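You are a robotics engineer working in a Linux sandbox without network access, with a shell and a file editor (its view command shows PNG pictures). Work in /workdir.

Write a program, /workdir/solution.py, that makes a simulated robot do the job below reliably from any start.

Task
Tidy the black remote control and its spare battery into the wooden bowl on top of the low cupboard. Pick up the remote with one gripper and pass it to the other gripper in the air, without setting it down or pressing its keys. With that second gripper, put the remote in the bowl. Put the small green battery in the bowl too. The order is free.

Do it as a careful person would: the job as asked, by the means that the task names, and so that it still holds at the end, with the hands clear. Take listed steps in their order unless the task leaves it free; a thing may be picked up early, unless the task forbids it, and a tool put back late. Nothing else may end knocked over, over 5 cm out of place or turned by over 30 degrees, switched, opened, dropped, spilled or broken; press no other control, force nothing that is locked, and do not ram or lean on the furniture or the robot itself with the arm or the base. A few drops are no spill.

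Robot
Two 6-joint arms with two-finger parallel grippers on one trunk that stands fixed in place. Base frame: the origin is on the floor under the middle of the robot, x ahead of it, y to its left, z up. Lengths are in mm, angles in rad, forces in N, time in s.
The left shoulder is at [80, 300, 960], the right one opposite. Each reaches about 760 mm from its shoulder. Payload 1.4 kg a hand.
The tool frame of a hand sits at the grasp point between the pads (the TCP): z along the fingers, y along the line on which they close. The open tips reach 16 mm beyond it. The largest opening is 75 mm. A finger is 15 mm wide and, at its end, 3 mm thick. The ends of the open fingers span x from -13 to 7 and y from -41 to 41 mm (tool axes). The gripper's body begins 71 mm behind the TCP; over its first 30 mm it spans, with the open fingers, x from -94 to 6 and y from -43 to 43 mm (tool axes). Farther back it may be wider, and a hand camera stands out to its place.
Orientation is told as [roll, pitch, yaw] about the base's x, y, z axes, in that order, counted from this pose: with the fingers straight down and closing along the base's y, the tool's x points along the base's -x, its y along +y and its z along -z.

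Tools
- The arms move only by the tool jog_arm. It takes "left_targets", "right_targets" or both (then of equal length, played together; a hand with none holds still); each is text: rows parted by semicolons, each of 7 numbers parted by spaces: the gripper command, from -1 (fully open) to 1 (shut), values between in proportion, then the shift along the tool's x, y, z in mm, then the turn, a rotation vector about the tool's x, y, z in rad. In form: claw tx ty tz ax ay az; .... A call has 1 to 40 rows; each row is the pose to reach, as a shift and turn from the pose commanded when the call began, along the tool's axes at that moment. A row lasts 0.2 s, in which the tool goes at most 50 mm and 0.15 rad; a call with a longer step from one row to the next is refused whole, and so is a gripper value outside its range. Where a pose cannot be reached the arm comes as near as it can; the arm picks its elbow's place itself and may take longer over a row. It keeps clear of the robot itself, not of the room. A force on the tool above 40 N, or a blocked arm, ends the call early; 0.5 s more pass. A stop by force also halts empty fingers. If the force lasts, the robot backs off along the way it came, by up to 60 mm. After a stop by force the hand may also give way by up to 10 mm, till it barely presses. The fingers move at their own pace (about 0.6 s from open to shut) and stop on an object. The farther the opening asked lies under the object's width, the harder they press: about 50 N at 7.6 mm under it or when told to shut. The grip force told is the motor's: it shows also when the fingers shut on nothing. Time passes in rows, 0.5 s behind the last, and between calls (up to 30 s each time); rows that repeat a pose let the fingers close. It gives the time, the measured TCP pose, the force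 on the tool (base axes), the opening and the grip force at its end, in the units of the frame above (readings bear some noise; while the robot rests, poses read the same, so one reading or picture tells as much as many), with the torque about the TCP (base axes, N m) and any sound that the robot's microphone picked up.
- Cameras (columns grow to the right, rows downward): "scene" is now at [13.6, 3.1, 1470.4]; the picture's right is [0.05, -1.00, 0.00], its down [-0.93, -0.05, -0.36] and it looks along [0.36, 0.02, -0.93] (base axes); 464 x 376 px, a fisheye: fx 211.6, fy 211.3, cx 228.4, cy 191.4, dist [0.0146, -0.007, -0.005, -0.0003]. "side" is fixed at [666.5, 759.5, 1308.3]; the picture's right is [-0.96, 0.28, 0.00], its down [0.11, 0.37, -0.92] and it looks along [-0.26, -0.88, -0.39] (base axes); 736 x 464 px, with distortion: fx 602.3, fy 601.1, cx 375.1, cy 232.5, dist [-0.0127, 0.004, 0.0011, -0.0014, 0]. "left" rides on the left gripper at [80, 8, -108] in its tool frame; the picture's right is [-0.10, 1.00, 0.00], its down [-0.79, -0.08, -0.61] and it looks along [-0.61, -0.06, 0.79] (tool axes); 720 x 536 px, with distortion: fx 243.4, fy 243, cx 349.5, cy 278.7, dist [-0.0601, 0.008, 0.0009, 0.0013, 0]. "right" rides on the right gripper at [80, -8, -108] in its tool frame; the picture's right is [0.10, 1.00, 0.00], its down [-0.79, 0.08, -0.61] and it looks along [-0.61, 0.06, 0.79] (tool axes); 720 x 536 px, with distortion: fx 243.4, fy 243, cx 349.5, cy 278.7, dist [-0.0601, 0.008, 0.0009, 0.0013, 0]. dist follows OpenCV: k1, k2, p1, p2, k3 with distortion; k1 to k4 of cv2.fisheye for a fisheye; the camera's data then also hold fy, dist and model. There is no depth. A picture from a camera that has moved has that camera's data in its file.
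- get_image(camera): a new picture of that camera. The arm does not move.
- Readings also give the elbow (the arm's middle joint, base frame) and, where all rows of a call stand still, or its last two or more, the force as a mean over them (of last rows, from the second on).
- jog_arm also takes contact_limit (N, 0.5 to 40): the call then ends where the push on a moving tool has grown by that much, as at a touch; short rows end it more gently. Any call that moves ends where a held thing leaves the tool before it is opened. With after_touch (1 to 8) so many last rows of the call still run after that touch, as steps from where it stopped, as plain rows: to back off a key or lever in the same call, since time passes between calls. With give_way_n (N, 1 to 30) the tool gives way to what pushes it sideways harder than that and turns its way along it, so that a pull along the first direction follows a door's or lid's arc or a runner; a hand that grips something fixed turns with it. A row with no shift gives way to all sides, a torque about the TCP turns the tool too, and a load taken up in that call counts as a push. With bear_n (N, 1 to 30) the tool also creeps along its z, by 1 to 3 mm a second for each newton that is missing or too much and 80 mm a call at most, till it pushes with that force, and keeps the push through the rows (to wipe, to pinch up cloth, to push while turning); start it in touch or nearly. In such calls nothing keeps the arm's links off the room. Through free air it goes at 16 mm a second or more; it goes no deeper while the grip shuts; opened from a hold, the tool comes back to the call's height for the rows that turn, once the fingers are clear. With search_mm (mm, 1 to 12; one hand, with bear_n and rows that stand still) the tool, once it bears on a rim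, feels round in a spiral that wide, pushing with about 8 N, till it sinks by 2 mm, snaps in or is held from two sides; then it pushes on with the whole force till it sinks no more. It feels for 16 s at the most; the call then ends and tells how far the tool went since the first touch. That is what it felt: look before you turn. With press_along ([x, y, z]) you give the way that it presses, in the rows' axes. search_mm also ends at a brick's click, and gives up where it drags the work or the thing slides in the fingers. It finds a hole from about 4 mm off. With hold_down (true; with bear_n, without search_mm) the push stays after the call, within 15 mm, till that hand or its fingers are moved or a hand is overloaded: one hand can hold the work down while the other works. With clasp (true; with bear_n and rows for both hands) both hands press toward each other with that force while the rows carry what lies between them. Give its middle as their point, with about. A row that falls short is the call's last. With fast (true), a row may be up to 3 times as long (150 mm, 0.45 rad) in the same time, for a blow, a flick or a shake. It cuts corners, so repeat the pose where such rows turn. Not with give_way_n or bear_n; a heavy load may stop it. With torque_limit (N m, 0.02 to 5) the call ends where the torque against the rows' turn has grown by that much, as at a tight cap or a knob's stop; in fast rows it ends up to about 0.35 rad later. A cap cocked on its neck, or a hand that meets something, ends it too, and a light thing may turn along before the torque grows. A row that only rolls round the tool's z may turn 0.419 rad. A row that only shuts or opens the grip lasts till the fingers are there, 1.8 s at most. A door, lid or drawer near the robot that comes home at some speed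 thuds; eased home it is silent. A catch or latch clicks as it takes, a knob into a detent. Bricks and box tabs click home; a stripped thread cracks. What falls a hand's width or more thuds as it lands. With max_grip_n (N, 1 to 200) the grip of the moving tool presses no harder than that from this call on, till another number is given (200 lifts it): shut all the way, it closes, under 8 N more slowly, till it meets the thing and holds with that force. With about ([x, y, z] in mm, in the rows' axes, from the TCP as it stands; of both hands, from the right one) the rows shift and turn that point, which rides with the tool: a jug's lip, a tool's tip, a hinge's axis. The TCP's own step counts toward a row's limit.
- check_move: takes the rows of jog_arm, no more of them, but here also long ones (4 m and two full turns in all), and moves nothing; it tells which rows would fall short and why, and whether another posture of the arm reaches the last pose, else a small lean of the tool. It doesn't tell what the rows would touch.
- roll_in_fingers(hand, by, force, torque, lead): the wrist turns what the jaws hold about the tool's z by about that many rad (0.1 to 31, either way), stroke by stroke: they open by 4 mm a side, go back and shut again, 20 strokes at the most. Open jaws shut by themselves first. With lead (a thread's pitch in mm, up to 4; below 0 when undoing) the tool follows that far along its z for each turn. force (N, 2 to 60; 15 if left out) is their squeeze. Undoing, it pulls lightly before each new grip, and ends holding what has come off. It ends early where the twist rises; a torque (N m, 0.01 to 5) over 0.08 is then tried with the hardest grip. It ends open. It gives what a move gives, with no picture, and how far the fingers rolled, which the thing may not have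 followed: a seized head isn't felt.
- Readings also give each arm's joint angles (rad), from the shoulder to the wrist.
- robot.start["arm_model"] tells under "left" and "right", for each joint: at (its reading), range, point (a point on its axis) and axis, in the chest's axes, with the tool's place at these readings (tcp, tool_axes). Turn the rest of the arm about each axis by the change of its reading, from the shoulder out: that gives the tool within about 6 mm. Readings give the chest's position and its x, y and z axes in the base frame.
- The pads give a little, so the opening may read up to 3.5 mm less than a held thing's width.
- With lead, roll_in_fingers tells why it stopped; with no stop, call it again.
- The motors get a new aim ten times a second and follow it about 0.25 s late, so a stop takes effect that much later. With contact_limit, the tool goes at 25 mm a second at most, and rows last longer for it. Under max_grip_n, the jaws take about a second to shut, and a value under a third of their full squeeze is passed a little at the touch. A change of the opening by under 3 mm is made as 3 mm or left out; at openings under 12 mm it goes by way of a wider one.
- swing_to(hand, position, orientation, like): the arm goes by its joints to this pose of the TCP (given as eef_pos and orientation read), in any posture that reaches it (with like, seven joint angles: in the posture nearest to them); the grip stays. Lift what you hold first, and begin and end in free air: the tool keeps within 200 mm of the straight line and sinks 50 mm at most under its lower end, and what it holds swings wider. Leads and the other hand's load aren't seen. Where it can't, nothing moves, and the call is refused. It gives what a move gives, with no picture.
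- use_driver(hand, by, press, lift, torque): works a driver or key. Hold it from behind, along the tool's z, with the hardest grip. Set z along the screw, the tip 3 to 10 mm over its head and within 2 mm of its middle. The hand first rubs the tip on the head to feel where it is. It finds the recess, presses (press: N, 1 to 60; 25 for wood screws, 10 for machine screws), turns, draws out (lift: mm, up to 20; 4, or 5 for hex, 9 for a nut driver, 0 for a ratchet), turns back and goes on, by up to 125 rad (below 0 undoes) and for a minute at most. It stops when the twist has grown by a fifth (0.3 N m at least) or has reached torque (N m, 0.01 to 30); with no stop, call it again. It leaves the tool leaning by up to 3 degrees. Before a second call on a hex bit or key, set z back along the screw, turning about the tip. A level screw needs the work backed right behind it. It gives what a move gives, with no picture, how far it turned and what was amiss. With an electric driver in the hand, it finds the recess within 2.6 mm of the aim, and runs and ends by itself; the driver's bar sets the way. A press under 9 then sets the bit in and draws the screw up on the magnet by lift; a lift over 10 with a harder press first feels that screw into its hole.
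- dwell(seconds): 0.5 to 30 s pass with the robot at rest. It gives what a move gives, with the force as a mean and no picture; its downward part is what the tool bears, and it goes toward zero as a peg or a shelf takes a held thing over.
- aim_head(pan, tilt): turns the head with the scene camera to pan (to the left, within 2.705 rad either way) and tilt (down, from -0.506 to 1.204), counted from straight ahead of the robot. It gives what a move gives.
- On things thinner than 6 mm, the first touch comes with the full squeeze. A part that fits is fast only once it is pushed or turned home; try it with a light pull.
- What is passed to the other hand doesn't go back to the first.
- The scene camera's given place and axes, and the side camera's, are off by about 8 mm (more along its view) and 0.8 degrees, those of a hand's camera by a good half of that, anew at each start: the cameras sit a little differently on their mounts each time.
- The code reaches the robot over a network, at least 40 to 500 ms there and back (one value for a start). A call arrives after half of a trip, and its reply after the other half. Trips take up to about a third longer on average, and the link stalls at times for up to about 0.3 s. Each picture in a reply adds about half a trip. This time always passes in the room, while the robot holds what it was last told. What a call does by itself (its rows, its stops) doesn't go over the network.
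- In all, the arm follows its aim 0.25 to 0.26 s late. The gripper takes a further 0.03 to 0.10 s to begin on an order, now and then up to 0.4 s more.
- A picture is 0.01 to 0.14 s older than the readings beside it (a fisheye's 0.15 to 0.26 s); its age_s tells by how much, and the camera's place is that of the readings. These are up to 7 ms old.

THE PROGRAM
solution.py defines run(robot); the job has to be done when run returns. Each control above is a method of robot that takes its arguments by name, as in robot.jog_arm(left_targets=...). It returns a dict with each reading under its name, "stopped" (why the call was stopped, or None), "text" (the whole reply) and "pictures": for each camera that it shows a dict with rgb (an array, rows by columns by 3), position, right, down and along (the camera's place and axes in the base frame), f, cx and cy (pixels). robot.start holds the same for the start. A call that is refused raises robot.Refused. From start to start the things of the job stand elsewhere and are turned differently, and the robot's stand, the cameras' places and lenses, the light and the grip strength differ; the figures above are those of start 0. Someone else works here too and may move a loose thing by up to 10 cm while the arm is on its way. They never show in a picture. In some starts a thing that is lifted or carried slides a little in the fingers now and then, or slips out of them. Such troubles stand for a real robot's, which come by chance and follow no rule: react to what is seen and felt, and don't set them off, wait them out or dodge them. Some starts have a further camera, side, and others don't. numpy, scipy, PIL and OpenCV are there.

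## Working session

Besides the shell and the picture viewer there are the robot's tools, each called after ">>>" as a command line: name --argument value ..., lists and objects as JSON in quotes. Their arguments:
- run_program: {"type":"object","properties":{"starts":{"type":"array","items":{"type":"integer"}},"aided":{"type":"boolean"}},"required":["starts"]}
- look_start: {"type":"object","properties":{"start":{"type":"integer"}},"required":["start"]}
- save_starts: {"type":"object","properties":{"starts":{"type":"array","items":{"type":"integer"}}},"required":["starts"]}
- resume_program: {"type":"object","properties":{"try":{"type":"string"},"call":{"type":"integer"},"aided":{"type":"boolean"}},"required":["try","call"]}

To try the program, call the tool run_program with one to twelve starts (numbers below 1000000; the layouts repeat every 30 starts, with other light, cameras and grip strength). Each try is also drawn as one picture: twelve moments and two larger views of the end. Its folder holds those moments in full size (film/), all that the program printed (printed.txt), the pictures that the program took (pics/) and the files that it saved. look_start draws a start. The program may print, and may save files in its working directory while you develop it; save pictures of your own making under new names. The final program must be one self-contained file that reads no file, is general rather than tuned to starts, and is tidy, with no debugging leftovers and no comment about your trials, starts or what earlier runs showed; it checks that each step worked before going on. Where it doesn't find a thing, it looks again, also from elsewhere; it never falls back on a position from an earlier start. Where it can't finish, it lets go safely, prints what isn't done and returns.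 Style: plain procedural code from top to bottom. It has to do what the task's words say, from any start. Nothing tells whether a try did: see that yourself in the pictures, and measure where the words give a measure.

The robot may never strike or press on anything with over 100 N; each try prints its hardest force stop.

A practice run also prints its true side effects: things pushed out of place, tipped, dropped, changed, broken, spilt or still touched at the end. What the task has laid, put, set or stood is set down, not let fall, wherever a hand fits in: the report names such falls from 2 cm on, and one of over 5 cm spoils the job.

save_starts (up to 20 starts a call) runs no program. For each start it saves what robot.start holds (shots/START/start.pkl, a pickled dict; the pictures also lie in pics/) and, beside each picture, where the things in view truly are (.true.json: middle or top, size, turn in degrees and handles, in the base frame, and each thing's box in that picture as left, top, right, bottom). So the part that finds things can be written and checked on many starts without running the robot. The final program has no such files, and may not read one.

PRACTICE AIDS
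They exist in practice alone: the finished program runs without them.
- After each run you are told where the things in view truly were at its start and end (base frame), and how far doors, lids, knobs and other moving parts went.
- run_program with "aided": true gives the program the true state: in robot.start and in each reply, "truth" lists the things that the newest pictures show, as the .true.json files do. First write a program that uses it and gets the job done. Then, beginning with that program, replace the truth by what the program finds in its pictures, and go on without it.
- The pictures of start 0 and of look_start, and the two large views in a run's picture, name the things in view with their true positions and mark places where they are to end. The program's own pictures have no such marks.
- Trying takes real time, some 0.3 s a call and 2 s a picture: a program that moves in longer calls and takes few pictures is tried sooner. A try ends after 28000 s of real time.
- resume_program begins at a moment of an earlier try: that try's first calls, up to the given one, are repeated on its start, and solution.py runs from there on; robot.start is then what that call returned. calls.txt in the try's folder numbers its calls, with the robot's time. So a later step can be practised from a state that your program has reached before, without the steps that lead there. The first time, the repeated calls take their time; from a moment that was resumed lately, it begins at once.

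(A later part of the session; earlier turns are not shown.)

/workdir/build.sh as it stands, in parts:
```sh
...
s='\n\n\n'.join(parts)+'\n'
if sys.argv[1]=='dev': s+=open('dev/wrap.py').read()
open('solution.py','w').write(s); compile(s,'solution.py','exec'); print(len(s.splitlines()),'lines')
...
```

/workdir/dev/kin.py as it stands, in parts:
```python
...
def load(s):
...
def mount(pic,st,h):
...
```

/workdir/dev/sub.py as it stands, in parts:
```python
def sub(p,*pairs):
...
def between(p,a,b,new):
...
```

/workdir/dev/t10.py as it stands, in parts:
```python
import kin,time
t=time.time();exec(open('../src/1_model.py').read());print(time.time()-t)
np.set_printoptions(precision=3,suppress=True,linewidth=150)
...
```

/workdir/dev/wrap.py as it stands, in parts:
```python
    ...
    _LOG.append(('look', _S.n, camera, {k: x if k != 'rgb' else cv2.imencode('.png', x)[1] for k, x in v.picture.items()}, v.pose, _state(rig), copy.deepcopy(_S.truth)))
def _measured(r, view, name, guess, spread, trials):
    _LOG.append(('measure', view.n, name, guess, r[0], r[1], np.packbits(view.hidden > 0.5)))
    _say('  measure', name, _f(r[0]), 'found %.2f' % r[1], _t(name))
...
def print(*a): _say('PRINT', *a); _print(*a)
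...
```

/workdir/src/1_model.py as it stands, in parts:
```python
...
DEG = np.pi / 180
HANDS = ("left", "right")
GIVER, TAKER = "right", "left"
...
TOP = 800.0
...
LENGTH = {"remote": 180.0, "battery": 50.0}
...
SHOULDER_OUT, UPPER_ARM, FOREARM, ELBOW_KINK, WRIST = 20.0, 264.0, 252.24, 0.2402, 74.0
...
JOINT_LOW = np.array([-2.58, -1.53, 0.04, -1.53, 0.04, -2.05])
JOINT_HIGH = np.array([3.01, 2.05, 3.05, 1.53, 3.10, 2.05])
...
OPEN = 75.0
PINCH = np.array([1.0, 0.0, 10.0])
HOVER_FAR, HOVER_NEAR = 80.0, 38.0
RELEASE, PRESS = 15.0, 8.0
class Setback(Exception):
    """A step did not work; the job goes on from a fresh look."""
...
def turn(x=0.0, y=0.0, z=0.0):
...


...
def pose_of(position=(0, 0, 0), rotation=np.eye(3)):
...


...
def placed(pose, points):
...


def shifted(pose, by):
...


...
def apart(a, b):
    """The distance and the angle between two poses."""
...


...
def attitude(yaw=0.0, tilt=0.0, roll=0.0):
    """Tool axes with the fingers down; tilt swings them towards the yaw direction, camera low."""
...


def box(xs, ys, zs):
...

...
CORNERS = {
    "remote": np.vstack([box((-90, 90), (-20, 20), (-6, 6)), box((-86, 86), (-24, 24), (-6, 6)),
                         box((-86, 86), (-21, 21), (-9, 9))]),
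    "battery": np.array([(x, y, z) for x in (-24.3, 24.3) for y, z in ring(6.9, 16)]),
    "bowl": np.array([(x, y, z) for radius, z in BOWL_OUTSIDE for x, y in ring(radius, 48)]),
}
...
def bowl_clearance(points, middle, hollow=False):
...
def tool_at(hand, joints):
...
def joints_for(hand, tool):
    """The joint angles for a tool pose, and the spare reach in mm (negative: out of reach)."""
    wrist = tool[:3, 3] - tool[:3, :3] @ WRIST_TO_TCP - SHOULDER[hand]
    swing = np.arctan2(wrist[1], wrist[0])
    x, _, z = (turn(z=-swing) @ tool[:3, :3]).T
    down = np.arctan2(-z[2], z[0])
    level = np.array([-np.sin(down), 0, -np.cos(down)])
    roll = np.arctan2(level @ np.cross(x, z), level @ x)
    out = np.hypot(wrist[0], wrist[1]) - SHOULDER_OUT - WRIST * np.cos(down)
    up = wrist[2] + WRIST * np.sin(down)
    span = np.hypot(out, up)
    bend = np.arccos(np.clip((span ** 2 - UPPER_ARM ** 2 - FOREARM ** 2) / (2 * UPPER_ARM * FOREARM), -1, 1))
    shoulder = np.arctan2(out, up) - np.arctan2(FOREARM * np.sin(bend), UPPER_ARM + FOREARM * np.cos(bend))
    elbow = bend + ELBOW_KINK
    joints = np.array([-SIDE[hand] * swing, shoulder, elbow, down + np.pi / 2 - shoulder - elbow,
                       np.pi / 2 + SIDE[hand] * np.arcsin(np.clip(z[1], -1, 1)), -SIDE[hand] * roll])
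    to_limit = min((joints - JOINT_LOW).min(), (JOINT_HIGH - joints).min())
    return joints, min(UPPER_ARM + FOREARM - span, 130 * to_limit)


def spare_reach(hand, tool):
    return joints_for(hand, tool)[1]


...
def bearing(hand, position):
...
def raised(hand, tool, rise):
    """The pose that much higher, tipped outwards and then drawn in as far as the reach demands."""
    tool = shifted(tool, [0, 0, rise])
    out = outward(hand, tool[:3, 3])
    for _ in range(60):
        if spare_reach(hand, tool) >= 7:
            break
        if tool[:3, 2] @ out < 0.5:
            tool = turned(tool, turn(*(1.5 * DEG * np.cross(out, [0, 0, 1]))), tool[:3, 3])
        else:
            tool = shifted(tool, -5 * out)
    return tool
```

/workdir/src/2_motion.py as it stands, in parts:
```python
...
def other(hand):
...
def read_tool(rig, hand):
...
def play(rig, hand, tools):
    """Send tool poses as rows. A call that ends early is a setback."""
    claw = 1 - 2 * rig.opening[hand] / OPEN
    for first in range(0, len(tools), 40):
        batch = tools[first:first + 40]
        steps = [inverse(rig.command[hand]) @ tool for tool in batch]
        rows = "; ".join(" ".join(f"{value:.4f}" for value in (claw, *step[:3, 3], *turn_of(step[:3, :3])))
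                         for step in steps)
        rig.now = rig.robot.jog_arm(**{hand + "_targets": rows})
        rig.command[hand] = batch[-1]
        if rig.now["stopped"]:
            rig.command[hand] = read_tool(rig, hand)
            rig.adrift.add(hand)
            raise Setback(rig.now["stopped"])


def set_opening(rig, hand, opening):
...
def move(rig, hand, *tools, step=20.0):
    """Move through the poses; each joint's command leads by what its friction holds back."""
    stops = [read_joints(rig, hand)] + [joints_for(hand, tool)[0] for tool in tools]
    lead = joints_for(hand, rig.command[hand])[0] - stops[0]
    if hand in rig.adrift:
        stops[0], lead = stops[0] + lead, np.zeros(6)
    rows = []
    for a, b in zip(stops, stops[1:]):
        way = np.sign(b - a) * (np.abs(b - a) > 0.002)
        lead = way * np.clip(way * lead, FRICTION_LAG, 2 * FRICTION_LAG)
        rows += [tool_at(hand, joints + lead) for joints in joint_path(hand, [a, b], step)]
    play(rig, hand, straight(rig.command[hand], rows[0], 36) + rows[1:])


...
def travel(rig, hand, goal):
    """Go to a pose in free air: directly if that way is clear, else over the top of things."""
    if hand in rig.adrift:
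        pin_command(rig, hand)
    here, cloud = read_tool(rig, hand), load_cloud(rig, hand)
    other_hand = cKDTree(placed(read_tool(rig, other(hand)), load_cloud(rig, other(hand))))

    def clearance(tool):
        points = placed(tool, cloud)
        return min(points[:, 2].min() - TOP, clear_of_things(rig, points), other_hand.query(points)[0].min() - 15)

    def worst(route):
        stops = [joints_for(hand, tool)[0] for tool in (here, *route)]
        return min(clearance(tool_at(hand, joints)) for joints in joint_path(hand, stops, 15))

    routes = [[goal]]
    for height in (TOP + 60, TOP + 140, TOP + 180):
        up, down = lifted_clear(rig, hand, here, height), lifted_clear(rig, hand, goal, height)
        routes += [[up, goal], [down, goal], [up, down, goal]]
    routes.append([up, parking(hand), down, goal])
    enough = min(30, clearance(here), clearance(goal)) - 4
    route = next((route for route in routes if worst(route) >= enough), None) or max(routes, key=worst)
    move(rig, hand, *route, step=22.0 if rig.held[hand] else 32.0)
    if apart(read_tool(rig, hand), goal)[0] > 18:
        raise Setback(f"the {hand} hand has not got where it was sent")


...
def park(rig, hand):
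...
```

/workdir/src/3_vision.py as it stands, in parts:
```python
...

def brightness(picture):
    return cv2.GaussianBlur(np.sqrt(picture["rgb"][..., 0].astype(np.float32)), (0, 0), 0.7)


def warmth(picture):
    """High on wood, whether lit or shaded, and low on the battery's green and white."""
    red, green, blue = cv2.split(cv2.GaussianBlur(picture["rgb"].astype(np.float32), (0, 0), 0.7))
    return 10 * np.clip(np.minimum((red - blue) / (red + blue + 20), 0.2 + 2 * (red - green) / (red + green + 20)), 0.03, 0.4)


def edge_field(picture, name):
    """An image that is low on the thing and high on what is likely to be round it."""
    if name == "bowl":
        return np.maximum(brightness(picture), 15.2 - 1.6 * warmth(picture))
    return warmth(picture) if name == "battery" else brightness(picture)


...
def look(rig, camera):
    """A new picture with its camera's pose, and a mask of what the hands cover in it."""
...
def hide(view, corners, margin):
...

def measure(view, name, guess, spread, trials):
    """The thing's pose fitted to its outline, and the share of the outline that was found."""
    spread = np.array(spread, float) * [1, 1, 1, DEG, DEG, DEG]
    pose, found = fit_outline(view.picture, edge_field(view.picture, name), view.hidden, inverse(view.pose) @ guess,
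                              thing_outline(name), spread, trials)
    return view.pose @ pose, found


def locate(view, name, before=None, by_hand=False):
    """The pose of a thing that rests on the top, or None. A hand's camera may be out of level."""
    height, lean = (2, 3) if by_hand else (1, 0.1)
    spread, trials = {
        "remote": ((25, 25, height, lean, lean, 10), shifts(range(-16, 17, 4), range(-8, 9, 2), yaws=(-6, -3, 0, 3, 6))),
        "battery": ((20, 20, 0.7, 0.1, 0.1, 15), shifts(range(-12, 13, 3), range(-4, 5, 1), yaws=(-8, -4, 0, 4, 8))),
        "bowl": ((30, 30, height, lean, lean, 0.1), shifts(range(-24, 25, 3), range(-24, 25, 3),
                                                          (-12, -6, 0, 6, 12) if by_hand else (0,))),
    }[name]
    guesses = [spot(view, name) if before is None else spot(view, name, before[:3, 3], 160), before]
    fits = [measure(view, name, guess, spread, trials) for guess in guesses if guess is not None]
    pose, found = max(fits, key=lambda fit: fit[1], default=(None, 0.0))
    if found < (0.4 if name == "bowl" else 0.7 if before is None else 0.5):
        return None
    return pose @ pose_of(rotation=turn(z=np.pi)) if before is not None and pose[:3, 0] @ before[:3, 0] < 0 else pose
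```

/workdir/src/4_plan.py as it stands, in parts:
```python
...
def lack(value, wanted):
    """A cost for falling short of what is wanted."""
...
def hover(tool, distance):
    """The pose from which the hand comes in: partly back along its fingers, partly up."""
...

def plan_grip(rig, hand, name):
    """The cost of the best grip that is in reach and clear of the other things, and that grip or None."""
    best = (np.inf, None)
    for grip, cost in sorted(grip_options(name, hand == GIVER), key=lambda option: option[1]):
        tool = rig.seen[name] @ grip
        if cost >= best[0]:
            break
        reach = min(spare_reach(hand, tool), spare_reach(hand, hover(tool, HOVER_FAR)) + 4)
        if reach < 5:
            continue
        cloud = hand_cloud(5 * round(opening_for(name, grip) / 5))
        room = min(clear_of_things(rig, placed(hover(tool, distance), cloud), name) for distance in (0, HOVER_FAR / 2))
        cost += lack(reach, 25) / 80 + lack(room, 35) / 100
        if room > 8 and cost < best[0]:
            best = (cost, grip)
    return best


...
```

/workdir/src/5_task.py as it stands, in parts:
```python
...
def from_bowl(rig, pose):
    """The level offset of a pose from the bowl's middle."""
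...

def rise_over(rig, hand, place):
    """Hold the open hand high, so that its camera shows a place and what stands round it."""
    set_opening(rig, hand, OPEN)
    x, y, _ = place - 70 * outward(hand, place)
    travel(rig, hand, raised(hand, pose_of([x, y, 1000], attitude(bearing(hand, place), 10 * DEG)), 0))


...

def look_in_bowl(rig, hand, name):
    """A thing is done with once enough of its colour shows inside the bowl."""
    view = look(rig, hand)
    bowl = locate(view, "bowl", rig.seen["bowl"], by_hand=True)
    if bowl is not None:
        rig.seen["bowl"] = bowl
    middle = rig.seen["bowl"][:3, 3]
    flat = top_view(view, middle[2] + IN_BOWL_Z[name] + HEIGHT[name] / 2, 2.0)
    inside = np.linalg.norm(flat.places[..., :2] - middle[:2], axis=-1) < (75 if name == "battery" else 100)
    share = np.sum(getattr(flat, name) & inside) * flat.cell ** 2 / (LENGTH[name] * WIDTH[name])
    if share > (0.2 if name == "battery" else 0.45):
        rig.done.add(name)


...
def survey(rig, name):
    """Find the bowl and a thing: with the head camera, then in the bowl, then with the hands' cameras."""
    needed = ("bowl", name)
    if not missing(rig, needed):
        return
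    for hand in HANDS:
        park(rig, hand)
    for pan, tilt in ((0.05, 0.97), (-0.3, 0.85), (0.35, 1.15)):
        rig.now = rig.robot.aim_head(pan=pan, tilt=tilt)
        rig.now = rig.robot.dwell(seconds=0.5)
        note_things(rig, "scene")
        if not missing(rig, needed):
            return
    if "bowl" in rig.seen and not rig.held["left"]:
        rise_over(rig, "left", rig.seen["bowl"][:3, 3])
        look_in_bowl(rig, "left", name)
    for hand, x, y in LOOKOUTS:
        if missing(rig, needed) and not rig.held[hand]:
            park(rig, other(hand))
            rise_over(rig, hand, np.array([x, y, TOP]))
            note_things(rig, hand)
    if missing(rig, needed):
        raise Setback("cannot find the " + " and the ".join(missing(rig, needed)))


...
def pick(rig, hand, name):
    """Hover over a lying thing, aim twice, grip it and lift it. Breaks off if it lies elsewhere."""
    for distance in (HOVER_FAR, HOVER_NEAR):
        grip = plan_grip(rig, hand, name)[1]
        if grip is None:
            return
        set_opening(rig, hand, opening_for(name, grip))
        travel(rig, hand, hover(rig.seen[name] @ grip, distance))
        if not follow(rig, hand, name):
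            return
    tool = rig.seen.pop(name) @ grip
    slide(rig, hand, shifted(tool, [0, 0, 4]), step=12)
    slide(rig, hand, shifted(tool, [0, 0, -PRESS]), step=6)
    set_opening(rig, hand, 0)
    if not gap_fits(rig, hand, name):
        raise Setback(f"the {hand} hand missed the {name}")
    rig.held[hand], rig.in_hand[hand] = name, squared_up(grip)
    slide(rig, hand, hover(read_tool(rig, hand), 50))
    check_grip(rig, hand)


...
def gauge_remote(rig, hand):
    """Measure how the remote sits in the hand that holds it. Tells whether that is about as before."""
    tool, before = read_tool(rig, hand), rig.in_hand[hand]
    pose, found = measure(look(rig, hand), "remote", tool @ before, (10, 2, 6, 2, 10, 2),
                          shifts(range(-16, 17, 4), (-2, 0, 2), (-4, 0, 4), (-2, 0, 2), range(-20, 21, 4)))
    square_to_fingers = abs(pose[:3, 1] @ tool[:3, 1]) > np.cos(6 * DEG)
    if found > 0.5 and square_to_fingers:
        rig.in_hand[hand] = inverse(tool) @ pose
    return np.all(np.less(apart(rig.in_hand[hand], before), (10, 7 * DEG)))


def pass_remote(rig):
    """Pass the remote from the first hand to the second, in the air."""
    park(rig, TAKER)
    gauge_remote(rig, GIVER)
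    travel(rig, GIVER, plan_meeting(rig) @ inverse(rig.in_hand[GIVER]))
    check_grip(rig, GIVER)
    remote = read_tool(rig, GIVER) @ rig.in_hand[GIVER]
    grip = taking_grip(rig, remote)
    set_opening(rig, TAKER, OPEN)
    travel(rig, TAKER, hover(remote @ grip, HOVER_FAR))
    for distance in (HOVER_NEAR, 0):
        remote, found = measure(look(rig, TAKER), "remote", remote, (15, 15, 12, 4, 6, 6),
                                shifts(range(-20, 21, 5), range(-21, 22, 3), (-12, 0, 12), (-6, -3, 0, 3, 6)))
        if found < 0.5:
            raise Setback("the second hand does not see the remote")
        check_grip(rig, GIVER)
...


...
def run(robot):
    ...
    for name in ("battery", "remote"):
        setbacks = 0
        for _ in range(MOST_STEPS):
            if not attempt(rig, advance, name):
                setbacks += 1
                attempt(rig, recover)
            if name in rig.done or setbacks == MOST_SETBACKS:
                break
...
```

```bash
cd /workdir/dev && cat t31.py && cat > e1.py <<'E'
from sub import *
sub('src/1_model.py',
'HOVER_FAR, HOVER_NEAR = 80.0, 38.0','HOVER_HIGH, HOVER_FAR, HOVER_NEAR = 135.0, 80.0, 38.0',
'"""The joint angles for a tool pose, and the spare reach in mm (negative: out of reach)."""','"""The joint angles for a tool pose, and the arm\'s spare length in mm (negative: too short)."""',
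'''    to_limit = min((joints - JOINT_LOW).min(), (JOINT_HIGH - joints).min())
    return joints, min(UPPER_ARM + FOREARM - span, 130 * to_limit)


def spare_reach(hand, tool):
    return joints_for(hand, tool)[1]
''','''    return joints, UPPER_ARM + FOREARM - span


def spare_reach(hand, tool):
    """Roughly how many mm a pose lies within what the arm's length and its joints allow."""
    joints, spare_length = joints_for(hand, tool)
    return min(spare_length, 130 * (joints - JOINT_LOW).min(), 130 * (JOINT_HIGH - joints).min())


def within_limits(joints):
    return np.clip(joints, JOINT_LOW + 0.015, JOINT_HIGH - 0.015)
''',
'''        if spare_reach(hand, tool) >= 7:
            break
''','''        joints, spare_length = joints_for(hand, tool)
        if spare_length >= 7 and joints[3] < JOINT_HIGH[3] - 0.05:
            break
''',
'''            tool = shifted(tool, -5 * out)
    return tool''','''            tool = shifted(tool, -5 * out)
    return tool_at(hand, within_limits(joints))''')
sub('src/2_motion.py',
'''        if rig.now["stopped"]:
''','''        if rig.now["stopped"] or "out of reach" in rig.now["text"]:
''',
'raise Setback(rig.now["stopped"])','raise Setback(rig.now["stopped"] or f"the {hand} arm fell short")',
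'tool_at(hand, joints + lead) for','tool_at(hand, within_limits(joints + lead)) for',
'goal)[0] > 18:','goal)[0] > 30:')
sub('src/3_vision.py',
'''def edge_field(picture, name):
    """An image that is low on the thing and high on what is likely to be round it."""
    if name == "bowl":
        return np.maximum(brightness(picture), 15.2 - 1.6 * warmth(picture))
    return warmth(picture) if name == "battery" else brightness(picture)
''','''def yellowness(picture):
    """High on wood, even on the dark bowl, and low on the remote, even where that gleams."""
    _, green, blue = channels(picture)
    return 1.6 * np.sqrt(np.maximum(green - blue, 0) + 4)


def paleness(picture):
    """Low on the bowl's dark wood, and high on whatever is brighter or greyer."""
    return np.maximum(brightness(picture), 15.2 - 1.6 * warmth(picture))
''',
'''def brightness(picture):
''','''def channels(picture):
    return cv2.split(cv2.GaussianBlur(picture["rgb"].astype(np.float32), (0, 0), 0.7))


def brightness(picture):
''',
'''    red, green, blue = cv2.split(cv2.GaussianBlur(picture["rgb"].astype(np.float32), (0, 0), 0.7))
    return 10 * np.clip(np.minimum((red - blue) / (red + blue + 20), 0.2 + 2 * (red - green) / (red + green + 20)), 0.03, 0.4)
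''','''    red, green, blue = channels(picture)
    over_blue, over_green = (red - blue) / (red + blue + 20), (red - green) / (red + green + 20)
    return 10 * np.clip(np.minimum(over_blue, 0.2 + 2 * over_green), 0.03, 0.4)
''',
'''def measure(view, name, guess, spread, trials):
    """The thing's pose fitted to its outline, and the share of the outline that was found."""
''','''def measure(view, name, field, guess, spread, trials):
    """The thing's pose fitted to its outline, and the share of the outline that was found."""
''',
'edge_field(view.picture, name), view.hidden','field(view.picture), view.hidden',
'''    fits = [measure(view, name, guess, spread, trials) for''','''    field = {"remote": brightness, "battery": warmth, "bowl": paleness}[name]
    fits = [measure(view, name, field, guess, spread, trials) for''')
sub('src/4_plan.py',
'''def plan_grip(rig, hand, name):
    """The cost of the best grip that is in reach and clear of the other things, and that grip or None."""
''','''def sight(rig, hand, tool, name):
    """By how much the lines from the hand's camera to a lying thing's ends pass the bowl."""
    ends = placed(rig.seen[name], box((-LENGTH[name] / 2, LENGTH[name] / 2), (0,), (0,)))
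    lines = np.linspace(ends, (tool @ rig.mount[hand])[:3, 3], 30)
    return bowl_clearance(lines.reshape(-1, 3), rig.seen["bowl"][:3, 3])


def overhead(hand, place, swing=0):
    """A high pose from which the hand's camera shows a place and what stands round it."""
    yaw = bearing(hand, place) + swing * DEG
    x, y, _ = place - 70 * turn(z=yaw)[:, 0]
    return raised(hand, pose_of([x, y, 1000], attitude(yaw, 10 * DEG)), 0)


def plan_overview(rig, hand, name, place):
    """A pose over a place from which the bowl does not hide the thing; another one after each setback."""
    tools = [overhead(hand, place, swing) for swing in (0, 35, -35, 70, -70, 100, -100)]
    sights = [sight(rig, hand, tool, name) for tool in tools]
    clear = [tool for tool, passes in zip(tools, sights) if passes >= min(max(sights), 20)]
    return clear[rig.setbacks % len(clear)]


def plan_grip(rig, hand, name):
    """The cost of the best grip that is in reach, in sight and clear of the other things; and that grip or None."""
''',
'''        cost += lack(reach, 25) / 80 + lack(room, 35) / 100
        if room > 8 and cost < best[0]:
''','''        view = min(sight(rig, hand, hover(tool, distance), name) for distance in (HOVER_NEAR, HOVER_HIGH))
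        cost += lack(reach, 25) / 80 + lack(room, 35) / 100 + lack(view, 20) / 60
        if room > 8 and view > 0 and cost < best[0]:
''')
between('src/5_task.py','def rise_over(','def look_in_bowl(','''def near_bowl(rig, name):
    return np.linalg.norm(from_bowl(rig, rig.seen[name])) < 320


def follow(rig, hand, name, and_bowl=False):
    """Measure a resting thing anew with the hand's camera, and the bowl too if asked for and in view.

    Tells whether they are about where they were. A small difference comes from the arm's
    readings, and so carries the other things along.
    """
    view = look(rig, hand)
    if rig.held[hand]:
        hide(view, placed(read_tool(rig, hand) @ rig.in_hand[hand], CORNERS[rig.held[hand]]), 8)
    poses = {each: locate(view, each, rig.seen[each], by_hand=True) for each in [name] + ["bowl"] * and_bowl}
    if poses[name] is None:
        raise Setback(f"the {name} is not where it was")
    poses = {each: pose for each, pose in poses.items() if pose is not None}
    steady = all(np.all(np.less(apart(pose, rig.seen[each]), (40, 20 * DEG))) for each, pose in poses.items())
    drift = steady * (poses[name] - rig.seen[name])[:3, 3] * [1, 1, 0]
    rig.seen = {each: shifted(pose, drift) for each, pose in rig.seen.items()} | poses
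    return steady


def take_view(rig, hand, tool):
    park(rig, other(hand))
    set_opening(rig, hand, OPEN)
    travel(rig, hand, tool)


''')
sub('src/5_task.py',
'''        rise_over(rig, "left", rig.seen["bowl"][:3, 3])
''','''        take_view(rig, "left", overhead("left", rig.seen["bowl"][:3, 3]))
''',
'''            park(rig, other(hand))
            rise_over(rig, hand, np.array([x, y, TOP]))
''','''            take_view(rig, hand, overhead(hand, np.array([x, y, TOP])))
''',
'''    """Hover over a lying thing, aim twice, grip it and lift it. Breaks off if it lies elsewhere."""
    for distance in (HOVER_FAR, HOVER_NEAR):
''','''    """Come down on a lying thing, aiming on the way, grip it and lift it. Breaks off if things have moved."""
    for distance in [HOVER_HIGH] * near_bowl(rig, name) + [HOVER_FAR, HOVER_NEAR]:
''',
'''        travel(rig, hand, hover(rig.seen[name] @ grip, distance))
        if not follow(rig, hand, name):
''','''        tool = hover(rig.seen[name] @ grip, distance)
        travel(rig, hand, raised(hand, tool, 0) if distance == HOVER_HIGH else tool)
        if not follow(rig, hand, name, and_bowl=distance == HOVER_HIGH):
''',
'''    park(rig, other(hand))
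    offset = from_bowl(rig, rig.seen[name])
    near = np.linalg.norm(offset) < 320
    rise_over(rig, hand, rig.seen[name][:3, 3] - 0.3 * near * offset)
    if not follow(rig, hand, *((name, "bowl") if near else (name,))):
''','''    near = near_bowl(rig, name)
    place = rig.seen[name][:3, 3] - 0.3 * near * from_bowl(rig, rig.seen[name])
    take_view(rig, hand, plan_overview(rig, hand, name, place))
    if not follow(rig, hand, name, and_bowl=near):
''',
'''measure(look(rig, hand), "remote", tool @ before, (10, 2, 6, 2, 10, 2),''','''measure(look(rig, hand), "remote", yellowness, tool @ before, (7, 2, 6, 2, 7, 2),''',
'''measure(look(rig, TAKER), "remote", remote,''','''measure(look(rig, TAKER), "remote", brightness, remote,''',
'''        setbacks = 0
''','''        rig.setbacks = 0
''','''                setbacks += 1''','''                rig.setbacks += 1''','or setbacks == MOST','or rig.setbacks == MOST',
'''def near_bowl(rig, name):
    return np.linalg.norm(from_bowl(rig, rig.seen[name])) < 320''','''def near_bowl(rig, name):
    return bool(np.linalg.norm(from_bowl(rig, rig.seen[name])) < 320)''')
sub('dev/wrap.py','def _measured(r, view, name, guess, spread, trials):','def _measured(r, view, name, field, guess, spread, trials):')
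E
cd /workdir && python dev/e1.py 2>&1 | tail -3; PYTHONPATH=dev python -c "import sub" ; ./build.sh dev
```

```text
from lib import *
from multiprocessing import Pool
LAY=[]
for s in range(30):
    d,th=kin.load(s if s!=4 else 34); LAY.append({n:true_pose(th[NAMES[n]],n) for n in NAMES})
pickle.dump(LAY,open('lay.pkl','wb'))
def job(a):
    dist,k=a; r=np.random.default_rng(k); L=LAY[k%30]
    while True:
        a=r.uniform(0,7); b=L['battery'][:3,3]*[1,1,0]+[dist*np.cos(a),dist*np.sin(a),910]
        if np.linalg.norm(b-L['bowl'][:3,3])<max(105,np.linalg.norm((L['bowl']-L['battery'])[:2,3])-dist+25): break
    rig=SimpleNamespace(giver='right',seen=dict(L,bowl=pose_of(b)),in_hand={},now={})
    return [plan_grip(rig,h,'battery')[1] is not None for h in HANDS]
print(np.sort([np.linalg.norm((L['bowl']-L['battery'])[:2,3]) for L in LAY]).round())
print(np.sort([np.linalg.norm(L['bowl'][:2,3]-SHOULDER['left'][:2]) for L in LAY]).round())
for dist in (90,100,110,120,130,140,150):
    R=np.array(Pool(2).map(job,[(dist,k) for k in range(30)])); print(dist,'left',R[:,0].sum(),'right',R[:,1].sum(),'any',R.any(1).sum())
1230 lines
```

```bash
cd /workdir/dev && cat > t47.py <<'E'
from lib import *
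from multiprocessing import Pool
LAY=pickle.load(open('lay.pkl','rb'))
MOUNT={'left':pose_of([80,8,-108]),'right':pose_of([80,-8,-108])}
def job(a):
    dist,k=a; r=np.random.default_rng(k); L=LAY[k%30]
    while True:
        a=r.uniform(0,7); b=L['battery'][:3,3]*[1,1,0]+[dist*np.cos(a),dist*np.sin(a),910]
        if np.linalg.norm(b-L['bowl'][:3,3])<max(105,np.linalg.norm((L['bowl']-L['battery'])[:2,3])-dist+25): break
    rig=SimpleNamespace(seen=dict(L,bowl=pose_of(b)),in_hand={},now={},mount=MOUNT,setbacks=0)
    t=time.time()
    g=[plan_grip(rig,h,'battery') for h in HANDS]
    t=time.time()-t
    i=int(g[1][0]+5<g[0][0]); h=HANDS[i]
    place=rig.seen['battery'][:3,3]-0.3*from_bowl(rig,rig.seen['battery'])
    s=sight(rig,h,plan_overview(rig,h,'battery',place),'battery')
    return [g[0][1] is not None,g[1][1] is not None,i,s,t]
for dist in (120,130,140,150,170,200):
    R=np.array(Pool(2).map(job,[(dist,k) for k in range(30)]),float); print(dist,'left',R[:,0].sum(),'right',R[:,1].sum(),'any',R[:,:2].any(1).sum(),'right chosen',R[:,2].sum(),'sight',np.sort(R[:,3])[:4],'time',R[:,4].max())
E
python t47.py
```

```text
120 left 13.0 right 24.0 any 24 right chosen 12.0 sight [-19.1  -2.7   6.7   9.7] time 0.4295778274536133
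130 left 16.0 right 28.0 any 28 right chosen 13.0 sight [-12.   20.4  21.2  21.2] time 0.372483491897583
140 left 18.0 right 29.0 any 29 right chosen 13.0 sight [-5.8 20.3 21.1 21.4] time 0.33541250228881836
150 left 23.0 right 29.0 any 29 right chosen 10.0 sight [ 4.5 21.8 22.  24.5] time 0.32100439071655273
170 left 26.0 right 30.0 any 30 right chosen 6.0 sight [20.3 20.6 23.9 24.5] time 0.2525765895843506
200 left 26.0 right 30.0 any 30 right chosen 4.0 sight [26.3 26.3 27.6 31.9] time 0.19130778312683105
```

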